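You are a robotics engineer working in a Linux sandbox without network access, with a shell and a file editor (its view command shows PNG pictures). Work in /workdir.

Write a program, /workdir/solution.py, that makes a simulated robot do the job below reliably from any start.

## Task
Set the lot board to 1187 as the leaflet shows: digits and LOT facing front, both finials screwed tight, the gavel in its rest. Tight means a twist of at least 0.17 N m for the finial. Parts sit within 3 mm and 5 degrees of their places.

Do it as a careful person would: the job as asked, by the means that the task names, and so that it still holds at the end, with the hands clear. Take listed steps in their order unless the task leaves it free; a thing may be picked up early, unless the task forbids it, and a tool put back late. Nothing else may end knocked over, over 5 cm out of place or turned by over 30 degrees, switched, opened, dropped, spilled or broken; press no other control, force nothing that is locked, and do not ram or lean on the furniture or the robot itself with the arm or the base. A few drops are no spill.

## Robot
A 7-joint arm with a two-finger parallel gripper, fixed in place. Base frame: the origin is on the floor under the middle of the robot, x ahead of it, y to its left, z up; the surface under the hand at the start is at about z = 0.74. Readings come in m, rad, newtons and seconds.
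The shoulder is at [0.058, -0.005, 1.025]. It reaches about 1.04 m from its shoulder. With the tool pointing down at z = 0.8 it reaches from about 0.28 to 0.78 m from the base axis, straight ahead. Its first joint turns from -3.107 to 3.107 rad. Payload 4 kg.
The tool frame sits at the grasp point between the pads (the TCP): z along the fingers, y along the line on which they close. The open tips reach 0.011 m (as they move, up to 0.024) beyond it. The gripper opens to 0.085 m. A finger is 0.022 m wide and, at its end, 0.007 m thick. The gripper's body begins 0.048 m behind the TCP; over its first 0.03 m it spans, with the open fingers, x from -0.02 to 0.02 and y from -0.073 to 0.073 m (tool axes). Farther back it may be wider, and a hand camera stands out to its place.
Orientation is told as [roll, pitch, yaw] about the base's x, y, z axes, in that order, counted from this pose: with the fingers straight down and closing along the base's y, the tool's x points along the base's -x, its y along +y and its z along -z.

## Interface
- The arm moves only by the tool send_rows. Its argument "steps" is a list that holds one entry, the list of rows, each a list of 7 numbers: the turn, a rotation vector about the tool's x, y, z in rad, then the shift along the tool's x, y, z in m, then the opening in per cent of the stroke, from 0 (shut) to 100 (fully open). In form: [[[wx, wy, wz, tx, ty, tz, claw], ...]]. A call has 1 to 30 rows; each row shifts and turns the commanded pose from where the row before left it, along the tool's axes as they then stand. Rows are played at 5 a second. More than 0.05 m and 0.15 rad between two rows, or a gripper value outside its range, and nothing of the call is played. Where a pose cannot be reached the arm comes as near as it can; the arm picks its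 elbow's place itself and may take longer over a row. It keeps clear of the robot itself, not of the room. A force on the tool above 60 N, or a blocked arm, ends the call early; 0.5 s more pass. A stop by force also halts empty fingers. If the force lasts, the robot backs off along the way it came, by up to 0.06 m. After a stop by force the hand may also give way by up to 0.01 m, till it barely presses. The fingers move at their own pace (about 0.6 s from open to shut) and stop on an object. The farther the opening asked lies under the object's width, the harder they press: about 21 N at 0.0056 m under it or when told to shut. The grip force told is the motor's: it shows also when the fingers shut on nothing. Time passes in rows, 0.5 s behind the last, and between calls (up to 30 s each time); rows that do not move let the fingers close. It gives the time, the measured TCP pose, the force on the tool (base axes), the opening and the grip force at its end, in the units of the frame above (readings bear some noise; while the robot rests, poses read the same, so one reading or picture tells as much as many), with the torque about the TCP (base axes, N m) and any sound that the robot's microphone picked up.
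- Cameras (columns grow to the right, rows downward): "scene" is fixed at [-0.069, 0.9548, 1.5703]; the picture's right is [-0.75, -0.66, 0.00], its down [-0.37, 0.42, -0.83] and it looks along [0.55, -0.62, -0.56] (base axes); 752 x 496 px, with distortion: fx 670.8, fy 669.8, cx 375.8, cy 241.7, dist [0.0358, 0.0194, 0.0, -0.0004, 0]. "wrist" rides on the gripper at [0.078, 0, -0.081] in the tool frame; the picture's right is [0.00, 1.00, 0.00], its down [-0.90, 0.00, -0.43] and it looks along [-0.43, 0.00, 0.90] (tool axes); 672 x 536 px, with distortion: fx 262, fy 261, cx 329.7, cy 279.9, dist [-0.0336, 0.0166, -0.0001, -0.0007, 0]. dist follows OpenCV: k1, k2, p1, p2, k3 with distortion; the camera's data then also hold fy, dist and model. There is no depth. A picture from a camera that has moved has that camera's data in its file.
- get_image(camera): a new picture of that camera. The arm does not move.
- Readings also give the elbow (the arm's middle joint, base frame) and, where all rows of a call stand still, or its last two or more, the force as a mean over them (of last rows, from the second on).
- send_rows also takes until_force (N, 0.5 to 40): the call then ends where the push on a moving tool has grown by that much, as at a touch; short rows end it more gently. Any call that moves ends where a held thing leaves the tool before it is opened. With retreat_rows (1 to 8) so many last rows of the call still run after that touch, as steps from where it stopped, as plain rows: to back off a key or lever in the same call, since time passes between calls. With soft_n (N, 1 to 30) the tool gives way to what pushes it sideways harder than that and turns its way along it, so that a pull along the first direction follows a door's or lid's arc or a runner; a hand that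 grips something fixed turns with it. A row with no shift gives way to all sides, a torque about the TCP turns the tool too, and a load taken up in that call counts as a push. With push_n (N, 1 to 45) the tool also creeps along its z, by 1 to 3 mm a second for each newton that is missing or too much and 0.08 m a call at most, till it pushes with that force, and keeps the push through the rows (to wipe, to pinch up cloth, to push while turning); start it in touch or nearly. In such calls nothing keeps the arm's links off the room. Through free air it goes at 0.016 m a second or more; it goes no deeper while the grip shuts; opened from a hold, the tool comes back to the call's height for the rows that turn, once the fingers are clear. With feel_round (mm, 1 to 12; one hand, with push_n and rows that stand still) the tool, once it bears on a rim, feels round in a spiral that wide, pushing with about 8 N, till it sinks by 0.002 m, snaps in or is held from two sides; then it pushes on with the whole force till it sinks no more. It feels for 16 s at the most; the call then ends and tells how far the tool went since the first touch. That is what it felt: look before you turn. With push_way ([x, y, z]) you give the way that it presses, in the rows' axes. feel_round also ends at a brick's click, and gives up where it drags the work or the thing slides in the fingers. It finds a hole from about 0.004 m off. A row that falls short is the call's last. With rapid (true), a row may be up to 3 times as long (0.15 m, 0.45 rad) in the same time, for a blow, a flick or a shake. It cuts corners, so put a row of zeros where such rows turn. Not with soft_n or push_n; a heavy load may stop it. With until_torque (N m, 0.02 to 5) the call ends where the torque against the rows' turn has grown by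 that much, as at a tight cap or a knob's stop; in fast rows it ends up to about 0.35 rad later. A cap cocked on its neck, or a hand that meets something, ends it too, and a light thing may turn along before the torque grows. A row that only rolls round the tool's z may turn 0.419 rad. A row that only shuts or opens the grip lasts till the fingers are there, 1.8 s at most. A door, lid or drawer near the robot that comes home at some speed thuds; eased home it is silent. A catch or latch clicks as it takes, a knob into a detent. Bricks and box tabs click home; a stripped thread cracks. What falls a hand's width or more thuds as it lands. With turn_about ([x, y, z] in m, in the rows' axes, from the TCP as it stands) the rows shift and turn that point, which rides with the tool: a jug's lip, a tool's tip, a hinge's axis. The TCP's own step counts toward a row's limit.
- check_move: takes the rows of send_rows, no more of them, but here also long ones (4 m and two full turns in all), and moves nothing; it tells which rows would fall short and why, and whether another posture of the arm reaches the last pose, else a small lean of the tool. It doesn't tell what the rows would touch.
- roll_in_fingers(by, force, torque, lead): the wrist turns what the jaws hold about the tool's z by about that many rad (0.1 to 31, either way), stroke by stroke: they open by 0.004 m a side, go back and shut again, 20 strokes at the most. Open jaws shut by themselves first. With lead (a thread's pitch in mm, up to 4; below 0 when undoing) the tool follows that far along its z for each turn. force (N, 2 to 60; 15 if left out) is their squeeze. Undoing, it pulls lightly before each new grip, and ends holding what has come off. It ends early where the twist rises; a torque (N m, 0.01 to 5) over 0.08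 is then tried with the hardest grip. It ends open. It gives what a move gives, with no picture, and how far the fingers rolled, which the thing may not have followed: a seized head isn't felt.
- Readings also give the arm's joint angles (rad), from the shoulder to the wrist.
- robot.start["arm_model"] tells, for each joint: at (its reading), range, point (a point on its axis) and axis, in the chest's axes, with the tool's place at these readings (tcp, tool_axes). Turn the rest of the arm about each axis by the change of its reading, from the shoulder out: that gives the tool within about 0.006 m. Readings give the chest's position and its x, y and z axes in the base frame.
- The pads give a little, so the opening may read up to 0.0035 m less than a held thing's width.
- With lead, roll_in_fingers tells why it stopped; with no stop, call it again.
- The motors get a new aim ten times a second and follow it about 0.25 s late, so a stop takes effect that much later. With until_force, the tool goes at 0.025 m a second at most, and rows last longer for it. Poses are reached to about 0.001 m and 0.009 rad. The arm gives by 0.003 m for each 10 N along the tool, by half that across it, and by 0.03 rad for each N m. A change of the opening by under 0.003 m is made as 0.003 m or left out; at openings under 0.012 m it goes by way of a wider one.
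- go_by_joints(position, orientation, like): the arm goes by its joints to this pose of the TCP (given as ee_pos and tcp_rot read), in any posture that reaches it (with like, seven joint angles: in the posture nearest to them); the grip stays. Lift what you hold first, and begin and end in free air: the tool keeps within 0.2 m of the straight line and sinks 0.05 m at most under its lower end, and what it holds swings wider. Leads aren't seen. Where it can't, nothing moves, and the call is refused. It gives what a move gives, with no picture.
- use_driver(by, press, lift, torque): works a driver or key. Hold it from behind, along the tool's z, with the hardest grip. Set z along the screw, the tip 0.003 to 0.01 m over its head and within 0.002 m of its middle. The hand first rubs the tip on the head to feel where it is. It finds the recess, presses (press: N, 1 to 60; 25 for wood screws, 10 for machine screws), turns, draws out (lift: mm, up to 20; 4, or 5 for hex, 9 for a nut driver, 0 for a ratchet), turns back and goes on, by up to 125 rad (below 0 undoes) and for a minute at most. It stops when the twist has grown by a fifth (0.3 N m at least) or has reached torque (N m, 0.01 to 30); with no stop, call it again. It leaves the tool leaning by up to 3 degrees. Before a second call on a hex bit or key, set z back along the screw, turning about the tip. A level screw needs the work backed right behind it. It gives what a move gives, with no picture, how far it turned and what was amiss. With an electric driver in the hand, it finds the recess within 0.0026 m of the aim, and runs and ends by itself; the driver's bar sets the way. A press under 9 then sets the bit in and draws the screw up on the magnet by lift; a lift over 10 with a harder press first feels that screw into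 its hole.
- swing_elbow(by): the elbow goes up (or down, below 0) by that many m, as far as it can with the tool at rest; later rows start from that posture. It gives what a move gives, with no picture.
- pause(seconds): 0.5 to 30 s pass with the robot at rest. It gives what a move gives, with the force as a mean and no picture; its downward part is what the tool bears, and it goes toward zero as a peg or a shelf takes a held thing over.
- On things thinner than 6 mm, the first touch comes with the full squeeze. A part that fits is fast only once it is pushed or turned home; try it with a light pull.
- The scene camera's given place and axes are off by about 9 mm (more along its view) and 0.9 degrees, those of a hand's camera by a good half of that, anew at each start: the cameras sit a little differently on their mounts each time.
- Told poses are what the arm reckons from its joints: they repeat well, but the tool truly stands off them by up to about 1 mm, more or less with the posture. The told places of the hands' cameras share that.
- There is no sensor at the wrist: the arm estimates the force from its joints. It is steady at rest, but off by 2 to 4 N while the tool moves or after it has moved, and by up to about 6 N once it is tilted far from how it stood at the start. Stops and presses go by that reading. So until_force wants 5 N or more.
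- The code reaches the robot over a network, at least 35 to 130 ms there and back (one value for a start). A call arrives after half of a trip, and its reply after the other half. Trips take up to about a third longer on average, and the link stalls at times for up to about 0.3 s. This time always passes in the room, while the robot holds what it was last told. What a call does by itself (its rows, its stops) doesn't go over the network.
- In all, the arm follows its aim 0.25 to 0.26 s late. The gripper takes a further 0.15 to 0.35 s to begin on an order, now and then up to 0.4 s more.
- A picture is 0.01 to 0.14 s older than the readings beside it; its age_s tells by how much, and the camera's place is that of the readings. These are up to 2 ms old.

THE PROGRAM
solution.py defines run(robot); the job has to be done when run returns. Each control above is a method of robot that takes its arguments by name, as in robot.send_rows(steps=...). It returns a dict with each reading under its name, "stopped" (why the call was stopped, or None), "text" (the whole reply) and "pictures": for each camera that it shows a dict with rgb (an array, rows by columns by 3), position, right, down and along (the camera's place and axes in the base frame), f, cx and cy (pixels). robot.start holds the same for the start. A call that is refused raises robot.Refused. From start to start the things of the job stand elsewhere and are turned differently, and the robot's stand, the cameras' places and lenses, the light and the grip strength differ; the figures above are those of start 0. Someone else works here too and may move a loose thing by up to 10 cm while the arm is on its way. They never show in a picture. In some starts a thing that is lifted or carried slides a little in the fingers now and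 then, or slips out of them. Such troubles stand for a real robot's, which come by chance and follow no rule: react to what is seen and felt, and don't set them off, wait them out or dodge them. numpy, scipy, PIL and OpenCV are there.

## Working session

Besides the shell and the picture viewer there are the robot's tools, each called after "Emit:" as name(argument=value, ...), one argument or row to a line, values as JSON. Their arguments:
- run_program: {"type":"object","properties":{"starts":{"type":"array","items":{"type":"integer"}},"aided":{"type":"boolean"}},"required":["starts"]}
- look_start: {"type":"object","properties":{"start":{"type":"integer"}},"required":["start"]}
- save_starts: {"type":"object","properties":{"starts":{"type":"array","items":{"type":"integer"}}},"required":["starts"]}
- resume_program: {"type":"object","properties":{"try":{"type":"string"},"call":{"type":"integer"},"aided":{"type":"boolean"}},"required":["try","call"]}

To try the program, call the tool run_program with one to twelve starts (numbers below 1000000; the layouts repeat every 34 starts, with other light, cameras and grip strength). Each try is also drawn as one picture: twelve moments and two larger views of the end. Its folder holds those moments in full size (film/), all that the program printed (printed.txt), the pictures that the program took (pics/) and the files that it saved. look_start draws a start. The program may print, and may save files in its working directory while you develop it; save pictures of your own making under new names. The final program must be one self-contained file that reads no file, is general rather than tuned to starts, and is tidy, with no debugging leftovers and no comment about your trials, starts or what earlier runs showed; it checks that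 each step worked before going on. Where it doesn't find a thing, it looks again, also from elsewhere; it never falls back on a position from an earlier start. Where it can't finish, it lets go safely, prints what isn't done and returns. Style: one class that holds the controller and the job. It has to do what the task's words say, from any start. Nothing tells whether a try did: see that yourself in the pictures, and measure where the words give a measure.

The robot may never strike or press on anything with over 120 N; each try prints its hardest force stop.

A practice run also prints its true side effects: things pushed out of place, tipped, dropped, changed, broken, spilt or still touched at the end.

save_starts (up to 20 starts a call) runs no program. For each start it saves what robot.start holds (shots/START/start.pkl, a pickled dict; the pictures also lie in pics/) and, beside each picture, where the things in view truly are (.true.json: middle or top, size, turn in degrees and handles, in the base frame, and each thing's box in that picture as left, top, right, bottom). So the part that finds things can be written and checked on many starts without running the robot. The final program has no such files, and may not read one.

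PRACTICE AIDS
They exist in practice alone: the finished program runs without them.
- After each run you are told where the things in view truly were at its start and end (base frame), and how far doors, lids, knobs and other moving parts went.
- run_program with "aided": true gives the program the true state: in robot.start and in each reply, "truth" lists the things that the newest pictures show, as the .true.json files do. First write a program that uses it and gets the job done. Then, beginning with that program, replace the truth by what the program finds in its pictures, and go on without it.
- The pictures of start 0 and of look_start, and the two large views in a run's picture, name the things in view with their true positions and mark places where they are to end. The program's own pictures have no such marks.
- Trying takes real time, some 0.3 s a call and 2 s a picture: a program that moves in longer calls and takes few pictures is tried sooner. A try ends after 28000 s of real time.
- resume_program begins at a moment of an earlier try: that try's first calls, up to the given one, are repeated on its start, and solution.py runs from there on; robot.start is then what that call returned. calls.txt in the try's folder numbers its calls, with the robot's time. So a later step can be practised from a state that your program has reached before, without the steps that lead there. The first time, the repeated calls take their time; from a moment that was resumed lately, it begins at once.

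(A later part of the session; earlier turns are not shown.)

Emit:
run_program(
  starts=[44,45,46,47,48,49,50,51,52,53,54,55],
  aided=false,
)

```text
start 44: the program ran to its end; ended at 869 s after 275 calls; force stops 0; side effects: none; picture: runs/031_start44/film.png
truly, at the start (base frame, m): number one tile middle [0.422, 0.281, 0.783], turned -82.0 degrees; number one tile middle [0.666, 0.315, 0.783], turned -98.0 degrees; number eight tile middle [0.683, 0.438, 0.783], turned -98.0 degrees; number seven tile middle [0.414, 0.343, 0.783], turned -82.0 degrees; header rail middle [0.64, -0.203, 0.755], turned -90.0 degrees; gavel middle [0.538, -0.185, 0.753], turned -97.0 degrees; finial middle [0.695, -0.086, 0.756], turned -76.0 degrees; finial middle [0.699, -0.157, 0.756], turned -83.0 degrees; lot board middle [0.58, 0.1, 0.808], turned -90.0 degrees
truly, at the end (base frame, m): number one tile middle [0.62, 0.178, 0.799], turned -91.0 degrees; number one tile middle [0.62, 0.125, 0.799], turned -90.0 degrees; number eight tile middle [0.62, 0.074, 0.799], turned -90.0 degrees; number seven tile middle [0.619, 0.022, 0.799], turned -90.0 degrees; header rail middle [0.621, 0.1, 0.85], turned -90.0 degrees; gavel middle [0.551, 0.093, 0.781], turned -90.0 degrees; finial middle [0.62, 0.222, 0.881], turned -105.0 degrees; finial middle [0.62, -0.022, 0.881], turned -103.0 degrees; number four tile middle [0.431, 0.22, 0.783], turned -82.0 degrees; lot board middle [0.58, 0.1, 0.808], turned -90.0 degrees; tile holder middle [0.422, 0.281, 0.751], turned -82.0 degrees
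Done: tile 1 of 1187.
Done: tile 2 of 1187.
Done: tile 3 of 1187.
Done: tile 4 of 1187.
Done: header rail.
Done: left finial.
Done: right finial.
Done: gavel.

start 45: the program ran to its end; ended at 913 s after 306 calls; force stops 0; side effects: none; picture: runs/031_start45/film.png
truly, at the start (base frame, m): number one tile middle [0.431, 0.358, 0.783], turned -76.0 degrees; number one tile middle [0.626, 0.253, 0.783], turned -82.0 degrees; number eight tile middle [0.609, 0.376, 0.783], turned -82.0 degrees; number seven tile middle [0.416, 0.418, 0.783], turned -76.0 degrees; header rail middle [0.59, -0.28, 0.755], turned -90.0 degrees; gavel middle [0.397, -0.245, 0.753], turned -88.0 degrees; finial middle [0.668, -0.119, 0.756], turned -123.0 degrees; finial middle [0.777, -0.209, 0.756], turned -126.0 degrees; lot board middle [0.53, 0.05, 0.808], turned -90.0 degrees; number four tile middle [0.446, 0.297, 0.783], turned -76.0 degrees; leaflet middle [0.812, 0.15, 0.873], turned -78.0 degrees
truly, at the end (base frame, m): number one tile middle [0.57, 0.128, 0.799], turned -90.0 degrees; number one tile middle [0.57, 0.076, 0.799], turned -90.0 degrees; number eight tile middle [0.57, 0.023, 0.799], turned -90.0 degrees; number seven tile middle [0.57, -0.028, 0.799], turned -90.0 degrees; header rail middle [0.57, 0.05, 0.85], turned -90.0 degrees; gavel middle [0.503, 0.044, 0.781], turned -90.0 degrees; finial middle [0.57, 0.172, 0.881], turned -144.0 degrees; finial middle [0.57, -0.072, 0.881], turned -88.0 degrees; lot board middle [0.53, 0.05, 0.808], turned -90.0 degrees; number four tile middle [0.446, 0.297, 0.783], turned -76.0 degrees; number three tile middle [0.617, 0.314, 0.783], turned -82.0 degrees; leaflet middle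 [0.812, 0.15, 0.873], turned -78.0 degrees; tile holder middle [0.617, 0.314, 0.751], turned -82.0 degrees; tile holder middle [0.431, 0.358, 0.751], turned -76.0 degrees
Done: tile 1 of 1187.
Done: tile 2 of 1187.
Done: tile 3 of 1187.
Done: tile 4 of 1187.
Setback: the part slipped out of the fingers.
Done: header rail.
Done: left finial.
Setback: the fingers missed the finial.
Done: right finial.
Done: gavel.

start 46: the program ran to its end; ended at 959 s after 325 calls; force stops 0; side effects: none; picture: runs/031_start46/film.png
truly, at the start (base frame, m): number one tile middle [0.457, 0.415, 0.783], turned -68.0 degrees; number one tile middle [0.572, 0.402, 0.783], turned -96.0 degrees; number eight tile middle [0.586, 0.525, 0.783], turned -96.0 degrees; number seven tile middle [0.434, 0.472, 0.783], turned -68.0 degrees; header rail middle [0.597, -0.184, 0.755], turned -93.0 degrees; gavel middle [0.481, -0.144, 0.753], turned -64.0 degrees; finial middle [0.654, -0.048, 0.752], turned -169.0 degrees; finial middle [0.719, -0.152, 0.752], turned -62.0 degrees; lot board middle [0.53, 0.15, 0.808], turned -90.0 degrees; number four tile middle [0.479, 0.357, 0.783], turned -68.0 degrees; leaflet middle [0.806, 0.128, 0.873], turned -88.0 degrees
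truly, at the end (base frame, m): number one tile middle [0.57, 0.228, 0.799], turned -91.0 degrees; number one tile middle [0.57, 0.176, 0.799], turned -90.0 degrees; number eight tile middle [0.569, 0.124, 0.799], turned -90.0 degrees; number seven tile middle [0.569, 0.072, 0.799], turned -90.0 degrees; header rail middle [0.57, 0.15, 0.85], turned -90.0 degrees; gavel middle [0.501, 0.144, 0.781], turned -90.0 degrees; finial middle [0.57, 0.272, 0.881], turned -142.0 degrees; finial middle [0.57, 0.028, 0.881], turned -136.0 degrees; lot board middle [0.53, 0.15, 0.808], turned -90.0 degrees; number four tile middle [0.479, 0.357, 0.783], turned -68.0 degrees; leaflet middle [0.806, 0.128, 0.873], turned -88.0 degrees
Done: tile 1 of 1187.
Done: tile 2 of 1187.
Done: tile 3 of 1187.
Done: tile 4 of 1187.
Done: header rail.
Done: left finial.
Done: right finial.
Done: gavel.

start 47: the program ran to its end; ended at 1008 s after 341 calls; force stops 0; side effects: none; picture: runs/031_start47/film.png
truly, at the start (base frame, m): number one tile middle [0.518, 0.343, 0.783], turned -100.0 degrees; number one tile middle [0.653, 0.305, 0.783], turned -88.0 degrees; number eight tile middle [0.648, 0.429, 0.783], turned -88.0 degrees; number seven tile middle [0.528, 0.404, 0.783], turned -100.0 degrees; header rail middle [0.645, -0.295, 0.755], turned -88.0 degrees; gavel middle [0.508, -0.242, 0.753], turned -101.0 degrees; finial middle [0.71, -0.059, 0.752], turned 13.0 degrees; finial middle [0.728, -0.172, 0.752], turned -29.0 degrees; number four tile middle [0.507, 0.282, 0.783], turned -100.0 degrees; tile holder middle [0.518, 0.343, 0.751], turned -100.0 degrees; number three tile middle [0.651, 0.367, 0.783], turned -88.0 degrees; tile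 holder middle [0.651, 0.367, 0.751], turned -88.0 degrees
truly, at the end (base frame, m): number one tile middle [0.62, 0.128, 0.799], turned -90.0 degrees; number one tile middle [0.62, 0.076, 0.799], turned -90.0 degrees; number eight tile middle [0.62, 0.023, 0.799], turned -90.0 degrees; number seven tile middle [0.62, -0.028, 0.799], turned -90.0 degrees; header rail middle [0.621, 0.05, 0.85], turned -90.0 degrees; gavel middle [0.551, 0.044, 0.781], turned -90.0 degrees; finial middle [0.62, 0.172, 0.881], turned -102.0 degrees; finial middle [0.62, -0.072, 0.881], turned 79.0 degrees; lot board middle [0.58, 0.05, 0.808], turned -90.0 degrees; number four tile middle [0.507, 0.282, 0.783], turned -100.0 degrees; tile holder middle [0.518, 0.343, 0.751], turned -100.0 degrees; number three tile middle [0.651, 0.367, 0.783], turned -88.0 degrees
Done: tile 1 of 1187.
Done: tile 2 of 1187.
Done: tile 3 of 1187.
Done: tile 4 of 1187.
Done: header rail.
Done: left finial.
Done: right finial.
Done: gavel.

start 48: the program ran to its end; ended at 1199 s after 494 calls; force stops 0; side effects: none; picture: runs/031_start48/film.png
truly, at the start (base frame, m): number one tile middle [0.361, 0.382, 0.783], turned -124.0 degrees; number one tile middle [0.515, 0.311, 0.783], turned -78.0 degrees; number eight tile middle [0.49, 0.433, 0.783], turned -78.0 degrees; number seven tile middle [0.396, 0.434, 0.783], turned -124.0 degrees; header rail middle [0.59, -0.205, 0.755], turned -91.0 degrees; gavel middle [0.413, -0.222, 0.753], turned -59.0 degrees; finial middle [0.657, -0.104, 0.756], turned -101.0 degrees; finial middle [0.768, -0.117, 0.756], turned -100.0 degrees; number three tile middle [0.503, 0.372, 0.783], turned -78.0 degrees; number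 four tile middle [0.327, 0.331, 0.783], turned -124.0 degrees; lot board middle [0.53, 0.1, 0.808], turned -90.0 degrees; tile holder middle [0.503, 0.372, 0.751], turned -78.0 degrees; tile holder middle [0.361, 0.382, 0.751], turned -124.0 degrees; leaflet middle [0.771, 0.188, 0.873], turned -99.0 degrees
truly, at the end (base frame, m): number one tile middle [0.571, 0.126, 0.799], turned -90.0 degrees; number one tile middle [0.571, 0.178, 0.799], turned -90.0 degrees; number eight tile middle [0.571, 0.074, 0.799], turned -90.0 degrees; number seven tile middle [0.571, 0.022, 0.799], turned -90.0 degrees; header rail middle [0.57, 0.101, 0.85], turned -90.0 degrees; gavel middle [0.501, 0.095, 0.781], turned -90.0 degrees; finial middle [0.57, 0.222, 0.881], turned -133.0 degrees; finial middle [0.57, -0.022, 0.881], turned 103.0 degrees; lot board middle [0.53, 0.1, 0.808], turned -90.0 degrees; leaflet middle [0.771, 0.188, 0.873], turned -99.0 degrees; number three tile middle [0.503, 0.372, 0.783], turned -78.0 degrees; number four tile middle [0.327, 0.331, 0.783], turned -124.0 degrees; tile holder middle [0.503, 0.372, 0.751], turned -78.0 degrees
Done: tile 1 of 1187.
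Done: tile 2 of 1187.
Done: tile 3 of 1187.
Setback: the part slipped out of the fingers.
Done: tile 4 of 1187.
Done: header rail.
Done: left finial.
Setback: the part slipped out of the fingers.
Setback: the part slipped out of the fingers.
Done: right finial.
Setback: the part slipped out of the fingers.
Setback: the part slipped out of the fingers.
Done: gavel.

start 49: the program ran to its end; ended at 822 s after 266 calls; force stops 0; side effects: none; picture: runs/031_start49/film.png
truly, at the start (base frame, m): number one tile middle [0.449, 0.332, 0.783], turned -52.0 degrees; number one tile middle [0.627, 0.248, 0.783], turned -87.0 degrees; number eight tile middle [0.621, 0.372, 0.783], turned -87.0 degrees; number seven tile middle [0.411, 0.381, 0.783], turned -52.0 degrees; header rail middle [0.591, -0.258, 0.755], turned -94.0 degrees; gavel middle [0.429, -0.249, 0.753], turned -86.0 degrees; finial middle [0.661, -0.129, 0.756], turned -86.0 degrees; finial middle [0.646, -0.212, 0.752], turned 64.0 degrees; lot board middle [0.53, 0.05, 0.808], turned -90.0 degrees; number four tile middle [0.487, 0.283, 0.783], turned -52.0 degrees; leaflet middle [0.816, -0.004, 0.873], turned -84.0 degrees; number three tile middle [0.624, 0.31, 0.783], turned -87.0 degrees; tile holder middle [0.449, 0.332, 0.751], turned -52.0 degrees; tile holder middle [0.624, 0.31, 0.751], turned -87.0 degrees
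truly, at the end (base frame, m): number one tile middle [0.57, 0.128, 0.799], turned -90.0 degrees; number one tile middle [0.57, 0.076, 0.799], turned -90.0 degrees; number eight tile middle [0.57, 0.024, 0.799], turned -90.0 degrees; number seven tile middle [0.57, -0.028, 0.799], turned -90.0 degrees; header rail middle [0.569, 0.05, 0.85], turned -90.0 degrees; gavel middle [0.501, 0.044, 0.781], turned -90.0 degrees; finial middle [0.57, 0.172, 0.881], turned -112.0 degrees; finial middle [0.57, -0.072, 0.881], turned 37.0 degrees; lot board middle [0.53, 0.05, 0.808], turned -90.0 degrees; number four tile middle [0.487, 0.283, 0.783], turned -52.0 degrees; number three tile middle [0.624, 0.31, 0.783], turned -87.0 degrees; tile holder middle [0.449, 0.332, 0.751], turned -52.0 degrees; tile holder middle [0.624, 0.31, 0.751], turned -87.0 degrees; leaflet middle [0.816, -0.004, 0.873], turned -84.0 degrees
Done: tile 1 of 1187.
Done: tile 2 of 1187.
Done: tile 3 of 1187.
Done: tile 4 of 1187.
Done: header rail.
Done: left finial.
Done: right finial.
Done: gavel.

start 50: the program ran to its end; ended at 1207 s after 454 calls; force stops 0; side effects: none; picture: runs/031_start50/film.png
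truly, at the start (base frame, m): number one tile middle [0.435, 0.303, 0.783], turned -98.0 degrees; number one tile middle [0.653, 0.342, 0.783], turned -52.0 degrees; number eight tile middle [0.576, 0.439, 0.783], turned -52.0 degrees; number seven tile middle [0.444, 0.365, 0.783], turned -98.0 degrees; header rail middle [0.636, -0.204, 0.755], turned -94.0 degrees; gavel middle [0.43, -0.175, 0.753], turned -121.0 degrees; finial middle [0.702, -0.122, 0.752], turned -9.0 degrees; finial middle [0.76, -0.181, 0.752], turned -177.0 degrees; number four tile middle [0.426, 0.242, 0.783], turned -98.0 degrees; tile holder middle [0.435, 0.303, 0.751], turned -98.0 degrees; number three tile middle [0.614, 0.391, 0.783], turned -52.0 degrees; tile holder middle [0.614, 0.391, 0.751], turned -52.0 degrees
truly, at the end (base frame, m): number one tile middle [0.62, 0.178, 0.799], turned -90.0 degrees; number one tile middle [0.62, 0.127, 0.799], turned -90.0 degrees; number eight tile middle [0.621, 0.075, 0.799], turned -90.0 degrees; number seven tile middle [0.62, 0.023, 0.799], turned -90.0 degrees; header rail middle [0.62, 0.1, 0.85], turned -90.0 degrees; gavel middle [0.552, 0.095, 0.781], turned -91.0 degrees; finial middle [0.62, 0.222, 0.881], turned 9.0 degrees; finial middle [0.62, -0.022, 0.881], turned 48.0 degrees; number four tile middle [0.426, 0.242, 0.783], turned -98.0 degrees; lot board middle [0.58, 0.1, 0.808], turned -90.0 degrees; tile holder middle [0.435, 0.303, 0.751], turned -98.0 degrees; number three tile middle [0.614, 0.39, 0.783], turned -52.0 degrees
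Done: tile 1 of 1187.
Done: tile 2 of 1187.
Done: tile 3 of 1187.
Done: tile 4 of 1187.
Done: header rail.
Setback: the part slipped out of the fingers.
Setback: the part slipped out of the fingers.
Setback: the finial has moved.
Done: left finial.
Done: right finial.
Done: gavel.

start 51: the program ran to its end; ended at 888 s after 473 calls; force stops 0; side effects: none; picture: runs/031_start51/film.png
truly, at the start (base frame, m): number one tile middle [0.442, 0.285, 0.783], turned -83.0 degrees; number one tile middle [0.549, 0.28, 0.783], turned -103.0 degrees; number eight tile middle [0.576, 0.401, 0.783], turned -103.0 degrees; number seven tile middle [0.434, 0.346, 0.783], turned -83.0 degrees; header rail middle [0.621, -0.295, 0.755], turned -91.0 degrees; gavel middle [0.418, -0.172, 0.753], turned -75.0 degrees; finial middle [0.807, -0.143, 0.756], turned -103.0 degrees; finial middle [0.707, -0.212, 0.752], turned -121.0 degrees; number four tile middle [0.45, 0.223, 0.783], turned -83.0 degrees; lot board middle [0.58, 0.05, 0.808], turned -90.0 degrees; tile holder middle [0.442, 0.285, 0.751], turned -83.0 degrees; number three tile middle [0.563, 0.34, 0.783], turned -103.0 degrees; tile holder middle [0.563, 0.34, 0.751], turned -103.0 degrees
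truly, at the end (base frame, m): number one tile middle [0.62, 0.128, 0.799], turned -90.0 degrees; number one tile middle [0.62, 0.077, 0.799], turned -89.0 degrees; number eight tile middle [0.62, 0.025, 0.799], turned -90.0 degrees; number seven tile middle [0.62, -0.028, 0.799], turned -90.0 degrees; header rail middle [0.62, 0.05, 0.85], turned -90.0 degrees; gavel middle [0.418, -0.172, 0.753], turned -75.0 degrees; finial middle [0.792, -0.093, 0.75], turned 40.0 degrees; finial middle [0.62, 0.172, 0.881], turned -176.0 degrees; number four tile middle [0.45, 0.223, 0.783], turned -83.0 degrees; lot board middle [0.58, 0.05, 0.808], turned -90.0 degrees; tile holder middle [0.442, 0.285, 0.751], turned -83.0 degrees; number three tile middle [0.562, 0.34, 0.783], turned -102.0 degrees; tile holder middle [0.562, 0.34, 0.751], turned -102.0 degrees
Done: tile 1 of 1187.
Done: tile 2 of 1187.
Done: tile 3 of 1187.
Done: tile 4 of 1187.
Done: header rail.
Done: left finial.
Setback: the part slipped out of the fingers.
Setback: the part slipped out of the fingers.
Setback: the part slipped out of the fingers.
Setback: there is no way to take the right finial.
Setback: there is no way to take the right finial.
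Setback: there is no way to take the right finial.
Setback: there is no way to take the right finial.
Setback: there is no way to take the right finial.
Setback: there is no way to take the right finial.
Setback: there is no way to take the right finial.
Not done: right finial.
Not done: gavel.

start 52: the program ran to its end; ended at 853 s after 281 calls; force stops 0; side effects: none; picture: runs/031_start52/film.png
truly, at the start (base frame, m): number one tile middle [0.466, 0.379, 0.783], turned -92.0 degrees; number one tile middle [0.633, 0.352, 0.783], turned -79.0 degrees; number eight tile middle [0.609, 0.474, 0.783], turned -79.0 degrees; number seven tile middle [0.468, 0.441, 0.783], turned -92.0 degrees; header rail middle [0.689, -0.207, 0.755], turned -92.0 degrees; gavel middle [0.474, -0.212, 0.753], turned -68.0 degrees; finial middle [0.631, -0.1, 0.752], turned -124.0 degrees; finial middle [0.803, -0.189, 0.756], turned -85.0 degrees; number four tile middle [0.464, 0.317, 0.783], turned -92.0 degrees; tile holder middle [0.466, 0.379, 0.751], turned -92.0 degrees; number three tile middle [0.621, 0.413, 0.783], turned -79.0 degrees; tile holder middle [0.621, 0.413, 0.751], turned -79.0 degrees; lot board middle [0.63, 0.1, 0.808], turned -90.0 degrees
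truly, at the end (base frame, m): number one tile middle [0.67, 0.178, 0.799], turned -90.0 degrees; number one tile middle [0.67, 0.126, 0.799], turned -90.0 degrees; number eight tile middle [0.67, 0.074, 0.799], turned -90.0 degrees; number seven tile middle [0.67, 0.022, 0.799], turned -90.0 degrees; header rail middle [0.67, 0.099, 0.85], turned -90.0 degrees; gavel middle [0.602, 0.096, 0.781], turned -90.0 degrees; finial middle [0.67, 0.222, 0.881], turned -87.0 degrees; finial middle [0.67, -0.022, 0.881], turned -18.0 degrees; lot board middle [0.63, 0.1, 0.808], turned -90.0 degrees; number four tile middle [0.463, 0.317, 0.783], turned -92.0 degrees; tile holder middle [0.465, 0.379, 0.751], turned -92.0 degrees
Done: tile 1 of 1187.
Done: tile 2 of 1187.
Done: tile 3 of 1187.
Done: tile 4 of 1187.
Done: header rail.
Done: left finial.
Done: right finial.
Done: gavel.

start 53: the program ran to its end; ended at 809 s after 263 calls; force stops 0; side effects: none; picture: runs/031_start53/film.png
truly, at the start (base frame, m): number one tile middle [0.593, 0.288, 0.783], turned -84.0 degrees; number one tile middle [0.677, 0.224, 0.783], turned -91.0 degrees; number eight tile middle [0.679, 0.348, 0.783], turned -91.0 degrees; number seven tile middle [0.587, 0.35, 0.783], turned -84.0 degrees; header rail middle [0.686, -0.361, 0.755], turned -95.0 degrees; gavel middle [0.542, -0.302, 0.753], turned -110.0 degrees; finial middle [0.816, -0.216, 0.752], turned -1.0 degrees; finial middle [0.742, -0.232, 0.756], turned -115.0 degrees
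truly, at the end (base frame, m): number one tile middle [0.67, 0.078, 0.799], turned -90.0 degrees; number one tile middle [0.67, 0.026, 0.799], turned -90.0 degrees; number eight tile middle [0.67, -0.026, 0.799], turned -90.0 degrees; number seven tile middle [0.67, -0.078, 0.799], turned -90.0 degrees; header rail middle [0.67, 0.0, 0.85], turned -90.0 degrees; gavel middle [0.601, -0.007, 0.781], turned -90.0 degrees; finial middle [0.67, -0.122, 0.881], turned 61.0 degrees; finial middle [0.67, 0.122, 0.881], turned -140.0 degrees; number four tile middle [0.599, 0.227, 0.783], turned -84.0 degrees; lot board middle [0.63, 0.0, 0.808], turned -90.0 degrees; tile holder middle [0.593, 0.288, 0.751], turned -84.0 degrees; number three tile middle [0.678, 0.286, 0.783], turned -91.0 degrees; tile holder middle [0.678, 0.286, 0.751], turned -91.0 degrees
Done: tile 1 of 1187.
Done: tile 2 of 1187.
Done: tile 3 of 1187.
Done: tile 4 of 1187.
Done: header rail.
Done: left finial.
Done: right finial.
Done: gavel.

start 54: the program ran to its end; ended at 1246 s after 488 calls; force stops 0; side effects: none; picture: runs/031_start54/film.png
truly, at the start (base frame, m): number one tile middle [0.421, 0.417, 0.783], turned -124.0 degrees; number one tile middle [0.581, 0.405, 0.783], turned -89.0 degrees; number eight tile middle [0.579, 0.529, 0.783], turned -89.0 degrees; number seven tile middle [0.456, 0.468, 0.783], turned -124.0 degrees; header rail middle [0.596, -0.157, 0.755], turned -88.0 degrees; gavel middle [0.526, -0.163, 0.753], turned -92.0 degrees; finial middle [0.691, -0.084, 0.756], turned -99.0 degrees; finial middle [0.655, -0.131, 0.756], turned -61.0 degrees; lot board middle [0.53, 0.15, 0.808], turned -90.0 degrees; leaflet middle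 [0.748, 0.209, 0.873], turned -84.0 degrees
truly, at the end (base frame, m): number one tile middle [0.57, 0.228, 0.799], turned -90.0 degrees; number one tile middle [0.57, 0.176, 0.799], turned -90.0 degrees; number eight tile middle [0.569, 0.123, 0.799], turned -90.0 degrees; number seven tile middle [0.569, 0.072, 0.799], turned -90.0 degrees; header rail middle [0.57, 0.15, 0.85], turned -90.0 degrees; gavel middle [0.5, 0.144, 0.781], turned -90.0 degrees; finial middle [0.569, 0.028, 0.881], turned -145.0 degrees; finial middle [0.57, 0.272, 0.881], turned -91.0 degrees; lot board middle [0.53, 0.15, 0.808], turned -90.0 degrees; leaflet middle [0.748, 0.209, 0.873], turned -84.0 degrees; number four tile middle [0.387, 0.365, 0.783], turned -124.0 degrees
Done: tile 1 of 1187.
Done: tile 2 of 1187.
Setback: the part slipped out of the fingers.
Setback: the tile 3 of 1187 can't be taken the right way.
Setback: the part slipped out of the fingers.
Done: tile 3 of 1187.
Done: tile 4 of 1187.
Done: header rail.
Done: left finial.
Done: right finial.
Done: gavel.

start 55: the program ran to its end; ended at 869 s after 262 calls; force stops 0; side effects: none; picture: runs/031_start55/film.png
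truly, at the start (base frame, m): number one tile middle [0.477, 0.264, 0.783], turned -97.0 degrees; number one tile middle [0.626, 0.246, 0.783], turned -89.0 degrees; number eight tile middle [0.625, 0.37, 0.783], turned -89.0 degrees; number seven tile middle [0.485, 0.325, 0.783], turned -97.0 degrees; header rail middle [0.689, -0.252, 0.755], turned -87.0 degrees; gavel middle [0.577, -0.28, 0.753], turned -71.0 degrees; finial middle [0.803, -0.181, 0.756], turned -79.0 degrees; finial middle [0.765, -0.127, 0.752], turned 82.0 degrees; number four tile middle [0.469, 0.202, 0.783], turned -97.0 degrees; tile holder middle [0.477, 0.264, 0.751], turned -97.0 degrees; number three tile middle [0.625, 0.308, 0.783], turned -89.0 degrees; tile holder middle [0.625, 0.308, 0.751], turned -89.0 degrees; lot board middle [0.63, 0.05, 0.808], turned -90.0 degrees
truly, at the end (base frame, m): number one tile middle [0.67, 0.128, 0.799], turned -90.0 degrees; number one tile middle [0.67, 0.076, 0.799], turned -90.0 degrees; number eight tile middle [0.67, 0.024, 0.799], turned -90.0 degrees; number seven tile middle [0.67, -0.028, 0.799], turned -90.0 degrees; header rail middle [0.669, 0.05, 0.85], turned -90.0 degrees; gavel middle [0.602, 0.044, 0.781], turned -90.0 degrees; finial middle [0.67, -0.072, 0.881], turned -12.0 degrees; finial middle [0.67, 0.172, 0.881], turned -111.0 degrees; number four tile middle [0.469, 0.202, 0.783], turned -97.0 degrees; lot board middle [0.63, 0.05, 0.808], turned -90.0 degrees; tile holder middle [0.477, 0.264, 0.751], turned -97.0 degrees; number three tile middle [0.625, 0.308, 0.783], turned -89.0 degrees; tile holder middle [0.625, 0.308, 0.751], turned -89.0 degrees
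Done: tile 1 of 1187.
Done: tile 2 of 1187.
Done: tile 3 of 1187.
Done: tile 4 of 1187.
Done: header rail.
Done: left finial.
Done: right finial.
Done: gavel.
```

```bash
cd /workdir; awk '/DONE.*left finial/{p=1} p' runs/031_start51/log.txt | grep -a -v "stock.*\(tile\|board\|gavel\)" | cut -c1-220 | head -90
```

```text
DONE #206 left finial t 521.0 real 1119
      fit #211 refit finial 0.77 [ 807.2 -143.1  747.    -0.     0.     2.9] d [-0.8  0.5 -0.  -0.   0.   1. ] 
      fit #211 refit finial 0.77 [ 807.5 -143.1  746.4   -0.     1.     4.1] d [ 0.3 -0.  -0.6 -0.   1.   1.2] 
  studied #211 finial None 0.0 [ 807.2 -143.1  747.    -0.     0.     2.9]
  plan right finial grasp [ 0. -1. 21.] [ 0.    0.21 -0.98] gap 0.018 at [ 0.81 -0.14  0.77 -3.09  0.01 -0.21] to seat [ 0.62 -0.07  0.9  -1.57  0.21 -0.  ]
      fit #215 pick finial 0.65 [ 806.9 -143.7  747.    -0.     0.   -87. ] d [ 0.6 -0.3  0.  -0.  -0.   0.1] 
      fit #215 pick finial 0.72 [ 807.2 -143.1  747.    -0.     0.   -86.9] d [ 0.  -0.   0.  -0.  -0.   0.2] 
      move #217 True [ 806.2 -143.2  768. ] err [ 0.2 -0.6  0.3 -2.6  1.4  0.5] [-0.6, -0.1, 1.4] 0.0423
  picked #218 0.0241 41.5
      move #219 True [ 806.2 -143.2  808. ] err [-0.  -1.1 -0.3 -2.6  1.4  0.5] [-0.1, -0.6, -0.6] 0.0241
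   #221 send_rows stopped in row 4: the held thing left the tool; the commanded pose is now the measured one [0.0, 0.9, -0.2] [-0.14, 0.1, 0.0] 0.0
SETBACK #221 in move the part slipped out of the fingers
  stock #240 leaflet None 0.0 [769.3  97.6 740.   -0.   -0.   10.9]
  stock #240 finial None 0.0 [772.4 -95.7 753.1   6.4 142.8 104.3]
   #243 swing_elbow out of reach, approached as far as the arm can: row 1 [0.9, 0.1, 0.9] [-0.04, 0.19, 0.05] 0.0851
      fit #247 refit finial 0.69 [772.1 -96.1 753.1   6.8 142.6 104.2] d [ 0.3 -0.1 -0.4 -0.  -0.3  0.1] 
      fit #247 refit finial 0.70 [771.3 -95.8 754.6   7.3 143.4 101.4] d [ 0.9  1.5 -0.3  1.7 -1.  -0.4] 
  studied #247 finial None 0.0 [772.1 -96.1 753.1   6.8 142.6 104.2]
  plan right finial grasp [  0. -20.   2.] [ 0.  1. -0.] gap 0.018 at [ 0.77 -0.09  0.77 -1.64 -0.32 -0.12] to rest [ 0.58 -0.29  0.76 -2.62  0.51 -0.88]
      fit #251 pick finial 0.75 [ 772.   -96.6  753.1 -107.9   -2.1  -10.3] d [-0.1  0.1 -0.5 -0.1  0.9  0.3] 
      fit #251 pick finial 0.71 [ 772.1  -96.2  753.1 -107.9   -2.8   -9.8] d [-0.   0.  -0.1 -0.   0.2  0.1] 
      move #253 True [769.8 -87.9 771.6] err [-0.2 -0.6 -0.4 -3.   1.8  0.7] [1.2, -0.4, 2.1] 0.0417
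  picked #254 0.0241 40.5
   #255 send_rows stopped in row 9: the held thing left the tool; the commanded pose is now the measured one [-0.3, 0.3, 2.1] [0.12, 0.15, -0.19] 0.0
SETBACK #255 in move the part slipped out of the fingers
  stock #275 leaflet None 0.0 [769.3  97.6 740.   -0.   -0.   10.9]
  stock #275 finial None 0.0 [ 780.4 -107.6  753.1   11.5 -140.6 -102.7]
      fit #279 refit finial 0.63 [ 779.7 -107.2  753.1    9.8 -141.4 -103.3] d [ 0.7  0.2  0.5  0.  -1.4  0.4] 
      fit #279 refit finial 0.64 [ 779.9 -107.2  752.5    4.2 -140.  -101.1] d [-0.2 -0.5  0.1  0.3 -0.   4.5] 
      fit #288 refit finial 0.73 [ 779.3 -107.   753.1   10.2 -141.2 -103.1] d [ 0.3  0.1  0.2  0.   0.3 -0.1] 
      fit #288 refit finial 0.72 [ 779.3 -106.9  753.6   12.4 -143.6 -101.7] d [ 0.   0.5 -0.   1.8 -0.2 -1.8] 
      fit #288 refit finial 0.73 [ 779.3 -107.   753.1   10.1 -141.2 -103.1] d [-0.  -0.  -0.  -0.   0.2 -0.1] 
      fit #288 refit finial 0.72 [ 779.3 -106.9  753.5   10.8 -143.1 -101.5] d [ 0.   0.4 -0.   1.6 -0.2 -0.6] 
  studied #288 finial None 0.0 [ 779.3 -107.   753.1   10.2 -141.2 -103.1]
  plan right finial grasp [  0. -20.   2.] [ 0.  1. -0.] gap 0.018 at [ 0.78 -0.1   0.77 -1.4  -0.28 -0.19] to rest [ 0.58 -0.29  0.76 -2.62  0.51 -0.88]
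      fit #292 pick finial 0.75 [ 779.6 -107.9  753.1 -106.6  -15.6   -0.3] d [ 0.1  0.3 -0.9 -0.   0.1  0. ] 
      fit #292 pick finial 0.72 [ 779.4 -107.1  753.1 -106.6  -15.8   -0.2] d [ 0.   0.  -0.1 -0.   0.   0. ] 
      move #294 True [775.2 -99.6 771.6] err [ 1.1 -0.1 -1.3 -3.5 -5.5  0.4] [-0.6, -0.7, 1.5] 0.0417
  picked #295 0.0235 40.8
   #296 send_rows stopped in row 7: the held thing left the tool; the commanded pose is now the measured one [-0.4, 1.1, 1.6] [-0.05, 0.19, -0.13] 0.0
SETBACK #296 in move the part slipped out of the fingers
   #298 go_by_joints  [-0.4, 0.5, 1.6] [-0.1, 0.07, 0.06] 0.0
  stock #320 leaflet None 0.0 [769.3  97.6 740.   -0.   -0.   10.9]
  stock #320 finial None 0.0 [ 795.6  -98.7  751.9   31.9 -108.7 -108.7]
      fit #324 refit finial 0.70 [ 796.5 -100.1  753.1   33.4 -128.8  -94.1] d [-0.   1.2 -1.7 17.7 -3.6  0.6] 
      fit #324 refit finial 0.71 [ 796.3 -100.   753.5   32.9 -128.6  -93.9] d [ 0.1  0.4  0.  -0.1  0.1  0.4] 
  studied #324 finial None 0.0 [ 796.5 -100.1  753.1   33.4 -128.8  -94.1]
SETBACK #324 in plan there is no way to take the right finial
  stock #343 leaflet None 0.0 [769.3  97.6 740.   -0.   -0.   10.9]
  stock #343 finial None 0.0 [ 796.5 -100.1  753.1   33.4 -128.8  -94.1]
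      fit #347 refit finial 0.71 [ 796.7 -100.   753.1   34.  -128.4  -93.8] d [-0.2 -0.  -0.   0.   0.6 -0.2] 
      fit #347 refit finial 0.71 [ 796.6 -100.   753.    36.9 -128.3  -95.8] d [ 0.1 -0.   0.1 -0.5 -0.3 -2.6] 
  studied #347 finial None 0.0 [ 796.7 -100.   753.1   34.  -128.4  -93.8]
SETBACK #347 in plan there is no way to take the right finial
  stock #367 leaflet None 0.0 [769.3  97.6 740.   -0.   -0.   10.9]
  stock #367 finial None 0.0 [ 796.7 -100.   753.1   34.  -128.4  -93.8]
   #370 swing_elbow out of reach, approached as far as the arm can: row 1 [0.2, 0.6, 1.9] [-0.1, 0.1, 0.03] 0.0851
      fit #372 refit finial 0.68 [ 796.7 -100.3  753.1   33.4 -128.8  -94.1] d [ 0.2 -0.1 -0.2 -0.  -0.6  0.2] 
      fit #372 refit finial 0.69 [ 796.6 -100.2  753.4   35.3 -128.2  -95.7] d [ 0.   0.3  0.  -0.7 -0.  -1.7] 
  studied #372 finial None 0.0 [ 796.7 -100.3  753.1   33.4 -128.8  -94.1]
SETBACK #372 in plan there is no way to take the right finial
   #374 go_by_joints  [-1.1, -0.5, 1.2] [0.04, -0.03, 0.06] 0.0851
  stock #395 leaflet None 0.0 [769.3  97.6 740.   -0.   -0.   10.9]
  stock #395 finial None 0.0 [ 796.7 -100.3  753.1   33.4 -128.8  -94.1]
      fit #400 refit finial 0.72 [ 796.8  -99.8  753.1   34.  -128.5  -93.8] d [-0.3  0.1  0.4 -0.   0.5 -0.2] 
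      fit #400 refit finial 0.71 [ 796.8  -99.7  753.    35.9 -128.2  -94.8] d [-0.  -0.1  0.  -0.3  0.1 -1.6] 
  studied #400 finial None 0.0 [ 796.8  -99.8  753.1   34.  -128.5  -93.8]
SETBACK #400 in plan there is no way to take the right finial
  stock #419 leaflet None 0.0 [769.3  97.6 740.   -0.   -0.   10.9]
  stock #419 finial None 0.0 [ 796.8  -99.8  753.1   34.  -128.5  -93.8]
      fit #423 refit finial 0.70 [ 796.1 -100.   753.1   33.7 -128.6  -93.9] d [ 0.7  0.   0.1  0.  -0.2  0.1] 
      fit #423 refit finial 0.70 [ 795.9 -100.1  753.5   35.8 -129.1  -94.4] d [ 0.2  0.4 -0.1  0.4 -0.1 -1.6] 
  studied #423 finial None 0.0 [ 796.1 -100.   753.1   33.7 -128.6  -93.9]
SETBACK #423 in plan there is no way to take the right finial
  stock #441 leaflet None 0.0 [769.3  97.6 740.   -0.   -0.   10.9]
  stock #441 finial None 0.0 [ 796.1 -100.   753.1   33.7 -128.6  -93.9]
   #444 swing_elbow out of reach, approached as far as the arm can: row 1 [0.7, 0.8, 1.6] [-0.11, 0.14, 0.0] 0.0851
      fit #446 refit finial 0.72 [ 796.2 -100.1  753.1   33.2 -128.9  -94.2] d [-0.1 -0.  -0.1 -0.  -0.5  0.2] 
      fit #446 refit finial 0.71 [ 796.1 -100.   753.6   35.1 -129.   -94.5] d [ 0.1  0.5 -0.   0.2  0.2 -1.4] 
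  studied #446 finial None 0.0 [ 796.2 -100.1  753.1   33.2 -128.9  -94.2]
SETBACK #446 in plan there is no way to take the right finial
   #448 go_by_joints  [-0.2, -0.9, 1.7] [0.2, 0.0, 0.04] 0.0851
  stock #466 leaflet None 0.0 [769.3  97.6 740.   -0.   -0.   10.9]
  stock #466 finial None 0.0 [ 796.2 -100.1  753.1   33.2 -128.9  -94.2]
      fit #471 refit finial 0.68 [ 796.4 -100.   753.1   33.  -129.1  -94.3] d [-0.2  0.   0.  -0.  -0.3  0.1] 
      fit #471 refit finial 0.70 [ 796.1  -99.8  753.9   29.  -128.6  -92. ] d [0.1 0.9 0.  0.2 0.6 3.6] 
  studied #471 finial None 0.0 [ 796.4 -100.   753.1   33.  -129.1  -94.3]
SETBACK #471 in plan there is no way to take the right finial
   #473 go_by_joints  [-0.3, -0.7, 0.0] [0.02, 0.08, 0.02] 0.0851
```

```bash
cd /workdir && awk '/DONE.*tile 2/{p=1} /DONE.*tile 3/{p=0} p' runs/031_start54/log.txt | grep -a -v "stock.*\(finial\|board\|gavel\|rail\|leaflet\)\|move #.*True\|refit \|pick tile\|swing_elbow" | cut -c1-220 | head -90; echo; awk '/DONE.*left finial/{p=1} /DONE.*right finial/{p=0} p' runs/031_start45/log.txt | head -30 | cut -c1-220
```

```text
DONE #85 tile 2 of 1187 t 172.2 real 537
  studied #91 tile 8 0.94 [578.7 529.8 783.    0.    0.    1.3]
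  plan tile 3 of 1187 grasp [ 0. -5. 32.] [ 0.    0.28 -0.96] gap 0.018 at [ 0.58  0.52  0.81 -1.55  0.28  0.01] to seat [ 0.57  0.12  0.83 -1.57  0.28 -0.  ]
  picked #97 0.0101 33.0
   #100 send_rows heard: thud | stopped in row 7: the held thing left the tool; the commanded pose is now the measured one [-1.5, -0.9, -0.7] [0.12, 0.02, -0.06] 0.0
SETBACK #100 in move the part slipped out of the fingers
  stock #119 tile 3 0.64 [580.6 467.9 783.    0.    0.    2.1]
  stock #119 tile 7 0.58 [455.3 469.1 783.    0.   -0.  -33.5]
  stock #119 tile 4 0.55 [386.9 366.2 783.    0.   -0.  -33.2]
  stock #119 tile None 0.05 [484.2 357.1 745.  -17.2  88.8  17.2]
  studied #126 tile None 0.07 [483.8 358.1 745.  -17.4  88.8  17.4]
  plan tile 3 of 1187 grasp [-18.   0.   0.] [ 1.  0. -0.] gap 0.018 at [ 0.48  0.36  0.76 -2.76  0.    0.  ] to rest [ 0.38 -0.16  0.76 -1.57  0.   -0.  ]
  picked #132 0.0461 32.5
      grip #137 0.72 [ 380.4 -160.   778.5  -69.2   69.3   69.2] d [ 0.7 -0.  -0.4  0.  -0.2  0. ] 
  studied #147 tile None 0.05 [ 379.3 -159.9  745.   -69.2   69.3   69.2]
  plan tile 3 of 1187 grasp [-21.   0.  25.] [ 0.87  0.   -0.5 ] gap 0.018 at [ 0.38 -0.14  0.77 -1.57 -0.52  0.  ] to rest [ 0.4  -0.21  0.8  -5.76 -0.52  0.91]
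  picked #154 0.0461 32.8
      grip #161 0.28 [ 380.6 -219.5  807.2    0.2   -0.2 -150. ] d [ 0.4  0.5 -2.6  0.   0.   0. ] 
  studied #172 tile None 0.05 [ 380.3 -219.9  773.5   -0.6   -0.7 -149.9]
  plan tile 3 of 1187 grasp [ 0.  0. 31.] [ 0.  0. -1.] gap 0.018 at [ 0.38 -0.22  0.8  -1.05 -0.01  0.  ] to rest [ 0.38 -0.16  0.81 -1.57  0.   -0.  ]
  picked #178 0.0101 32.7
      grip #183 0.70 [ 380.2 -159.9  810.3    0.2   -0.2 -179.6] d [-0.   0.1  0.6  0.1  0.1 -0. ] 
  studied #199 tile 8 0.81 [ 381.3 -159.6  773.6  179.9    0.9    1.6]
  plan tile 3 of 1187 grasp [  0. -10. -31.] [-0.    0.53  0.85] gap 0.018 at [ 0.38 -0.15  0.8  -1.57 -0.56 -0.02] to rest [ 0.41 -0.2   0.77 -5.76 -0.51  0.88]
  picked #205 0.0101 32.8
      grip #211 0.55 [ 381.9 -219.4  797.1  -52.4  -91.2   91. ] d [ 0.4  0.5 -0.5  0.   0.1  0. ] 
  studied #223 tile 8 0.86 [ 382.1 -218.9  763.   -52.6  -90.5   90.5]
  plan tile 3 of 1187 grasp [  0. -17.  27.] [ 0.    0.71 -0.71] gap 0.018 at [ 0.36 -0.23  0.78 -5.77  0.39 -0.68] to rest [ 0.39 -0.15  0.8  -5.24 -0.68  0.39]
  picked #231 0.0101 33.6
      grip #236 0.83 [ 379.7 -160.4  808.2    0.4   -0.5  150.2] d [ 0.2  0.2  0.1 -0.   0.   0. ] 
SETBACK #240 in bring the tile 3 of 1187 can't be taken the right way
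  stock #261 tile 3 0.64 [580.6 467.9 783.    0.    0.    2.1]
  stock #261 tile 7 0.58 [455.3 469.1 783.    0.   -0.  -33.5]
  stock #261 tile 4 0.55 [386.9 366.2 783.    0.   -0.  -33.2]
  stock #261 tile 8 0.86 [ 380. -160.  775.    0.    0.  150.]
  studied #266 tile 8 0.93 [ 380.  -160.6  774.2   -1.2    0.3  149.8]
  plan tile 3 of 1187 grasp [ 0.  0. 31.] [ 0.  0. -1.] gap 0.018 at [ 0.38 -0.16  0.81 -2.1  -0.01 -0.01] to seat [ 0.57  0.13  0.83 -4.71 -0.   -0.  ]
  picked #272 0.0101 32.0
   #275 send_rows heard: thud | stopped in row 7: the held thing left the tool; the commanded pose is now the measured one [0.4, -0.2, -0.6] [-0.06, -0.06, 0.0] 0.0
SETBACK #275 in move the part slipped out of the fingers
   #277 go_by_joints  [-1.5, 0.2, -1.5] [0.01, -0.06, -0.07] 0.0
  stock #297 tile 3 0.64 [580.6 467.9 783.    0.    0.    2.1]
  stock #297 tile 7 0.58 [455.3 469.1 783.    0.   -0.  -33.5]
  stock #297 tile 4 0.55 [386.9 366.2 783.    0.   -0.  -33.2]
  stock #297 tile 8 0.7 [ 422.6 -100.7  775.    -0.     0.   117.2]
  studied #310 tile 8 0.82 [ 422.5 -100.9  775.    -0.    -0.   117.6]
  plan tile 3 of 1187 grasp [ 0. -3. 32.] [ 0.    0.14 -0.99] gap 0.018 at [ 0.42 -0.1   0.81 -2.66 -0.06  0.12] to seat [ 0.57  0.12  0.83 -4.71  0.14 -0.  ]
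  picked #316 0.0101 32.4
      grip #321 0.39 [570.  125.8 862.6   0.1  -0.5  -0.1] d [-0.7  0.   0.  -0.   0.1 -0.1] 
      fit #321 refit_board board 0.67 [529.9 150.6 740.2   0.   -0.   -0. ] d [-0.2 -0.4  0.4  0.  -0.   0.1] 
      fit #327 refit_board board 0.64 [530.1 150.3 740.3   0.   -0.   -0. ] d [ 0.2 -0.3  0.1 -0.  -0.  -0. ] 
      fit #327 inspect tile 0.88 [569.9 124.2 800.1   0.1  -0.2   0.1] d [-0.2 -0.1  0.8  0.1 -0.2  0.1] 

DONE #208 left finial t 579.0 real 1263
      fit #213 refit finial 0.84 [ 777.  -209.6  747.    -0.     0.     2.4] d [-0.3  0.3  0.  -0.   0.   1.2] 
      fit #213 refit finial 0.84 [ 776.6 -209.5  747.9   -0.3   -0.1    2.6] d [-0.4  0.1  0.9 -0.3 -0.1  0.2] 
  studied #213 finial None 0.0 [ 777.  -209.6  747.    -0.     0.     2.4]
  plan right finial grasp [ 0. -1. 21.] [ 0.    0.21 -0.98] gap 0.018 at [ 0.78 -0.21  0.77 -1.01 -0.18 -0.11] to seat [ 0.57 -0.07  0.9  -1.57 -0.21  0.  ]
      fit #217 pick finial 0.86 [ 777.3 -209.9  747.    -0.    -0.  -147.5] d [-0.1  0.4  0.  -0.  -0.   0.1] 
      fit #217 pick finial 0.83 [ 777.1 -209.7  747.    -0.    -0.  -149.3] d [-0.   0.1  0.   0.  -0.  -1.7] 
      move #219 True [ 776.6 -208.9  768. ] err [-0.  -0.4 -1.5  0.8 -2.8  1.6] [-1.6, 1.6, 1.7] 0.0423
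SETBACK #222 in pick the fingers missed the finial
  stock #244 board None 0.0 [531.   49.1 739.9  -0.   -0.   -0. ]
  stock #244 leaflet None 0.0 [720.5 129.9 740.    0.    0.   11.9]
  stock #244 tile 4 0.58 [446.5 296.9 783.   -0.    0.   13.7]
  stock #244 tile 3 0.88 [617.6 313.8 783.    0.    0.    8. ]
  stock #244 gavel None 0.0 [ 395.  -155.2  757.6    3.2    0.1    1.9]
  stock #244 finial None 0.0 [ 831.4 -137.2  747.     0.     0.     6.6]
      fit #248 refit finial 0.80 [ 830.5 -136.   747.    -0.     0.     1.6] d [-0.7  1.3 -0.  -0.   0.  -5. ] 
      fit #248 refit finial 0.80 [ 830.5 -136.   747.    -0.     0.1    2. ] d [-0.   0.   0.  -0.   0.1  0.5] 
  studied #248 finial None 0.0 [ 830.5 -136.   747.    -0.     0.     1.6]
  plan right finial grasp [ 0. -4. 22.] [ 0.    0.41 -0.91] gap 0.018 at [ 0.83 -0.14  0.77 -2.59  0.22 -0.36] to seat [ 0.57 -0.08  0.9  -1.57  0.42 -0.  ]
      fit #252 pick finial 0.72 [ 829.9 -135.7  747.    -0.     0.   -58.7] d [-0.6 -0.4  0.   0.  -0.  -0.3] 
      fit #252 pick finial 0.77 [ 830.5 -136.   747.    -0.     0.   -59.3] d [-0.1 -0.   0.  -0.  -0.  -0.9] 
      move #254 True [ 827.3 -137.9  768.7] err [-0.2  0.6 -0.7  3.2 -1.2 -0.9] [1.2, -0.9, 0.7] 0.0417
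  picked #255 0.0237 26.9
      move #256 True [ 827.3 -137.9  808.7] err [-0.2  0.5 -0.3  3.  -3.1  0.3] [-0.4, 0.2, -3.1] 0.0237
      grip #259 0.86 [570.9 -74.2 908.5   0.2   0.3  -0. ] d [-0.3 -0.6  0.4  0.  -0.   0. ] 
      fit #259 refit_board board 0.93 [530.5  49.  739.6  -0.   -0.    0. ] d [-0.4 -0.1 -0.3 -0.  -0.   0. ] 
      move #260 True [571.  -75.4 911.1] err [-0.4  0.2 -0.9  0.8  0.4  2.7] [0.0, 0.3, 1.2] 0.0237
      move #261 True [570.5 -76.  907.7] err [-0.4 -0.2 -0.4 -1.2 -1.3  2.5] [0.0, 0.1, 0.5] 0.0237
      move #262 True [570.5 -76.  898.7] err [-0.4  0.4  2.9  0.8  0.7  3.3] [-1.8, 1.3, 6.7] 0.0237
   #263 send_rows the tool went since the first touch: [-0.0004, 0.0004, -0.0038] | stopped in row 3: it sank and bears again, or is held from two sides; the commanded pose is now the measured one [-0.1, 0.7, 1.0] [0.22,
```

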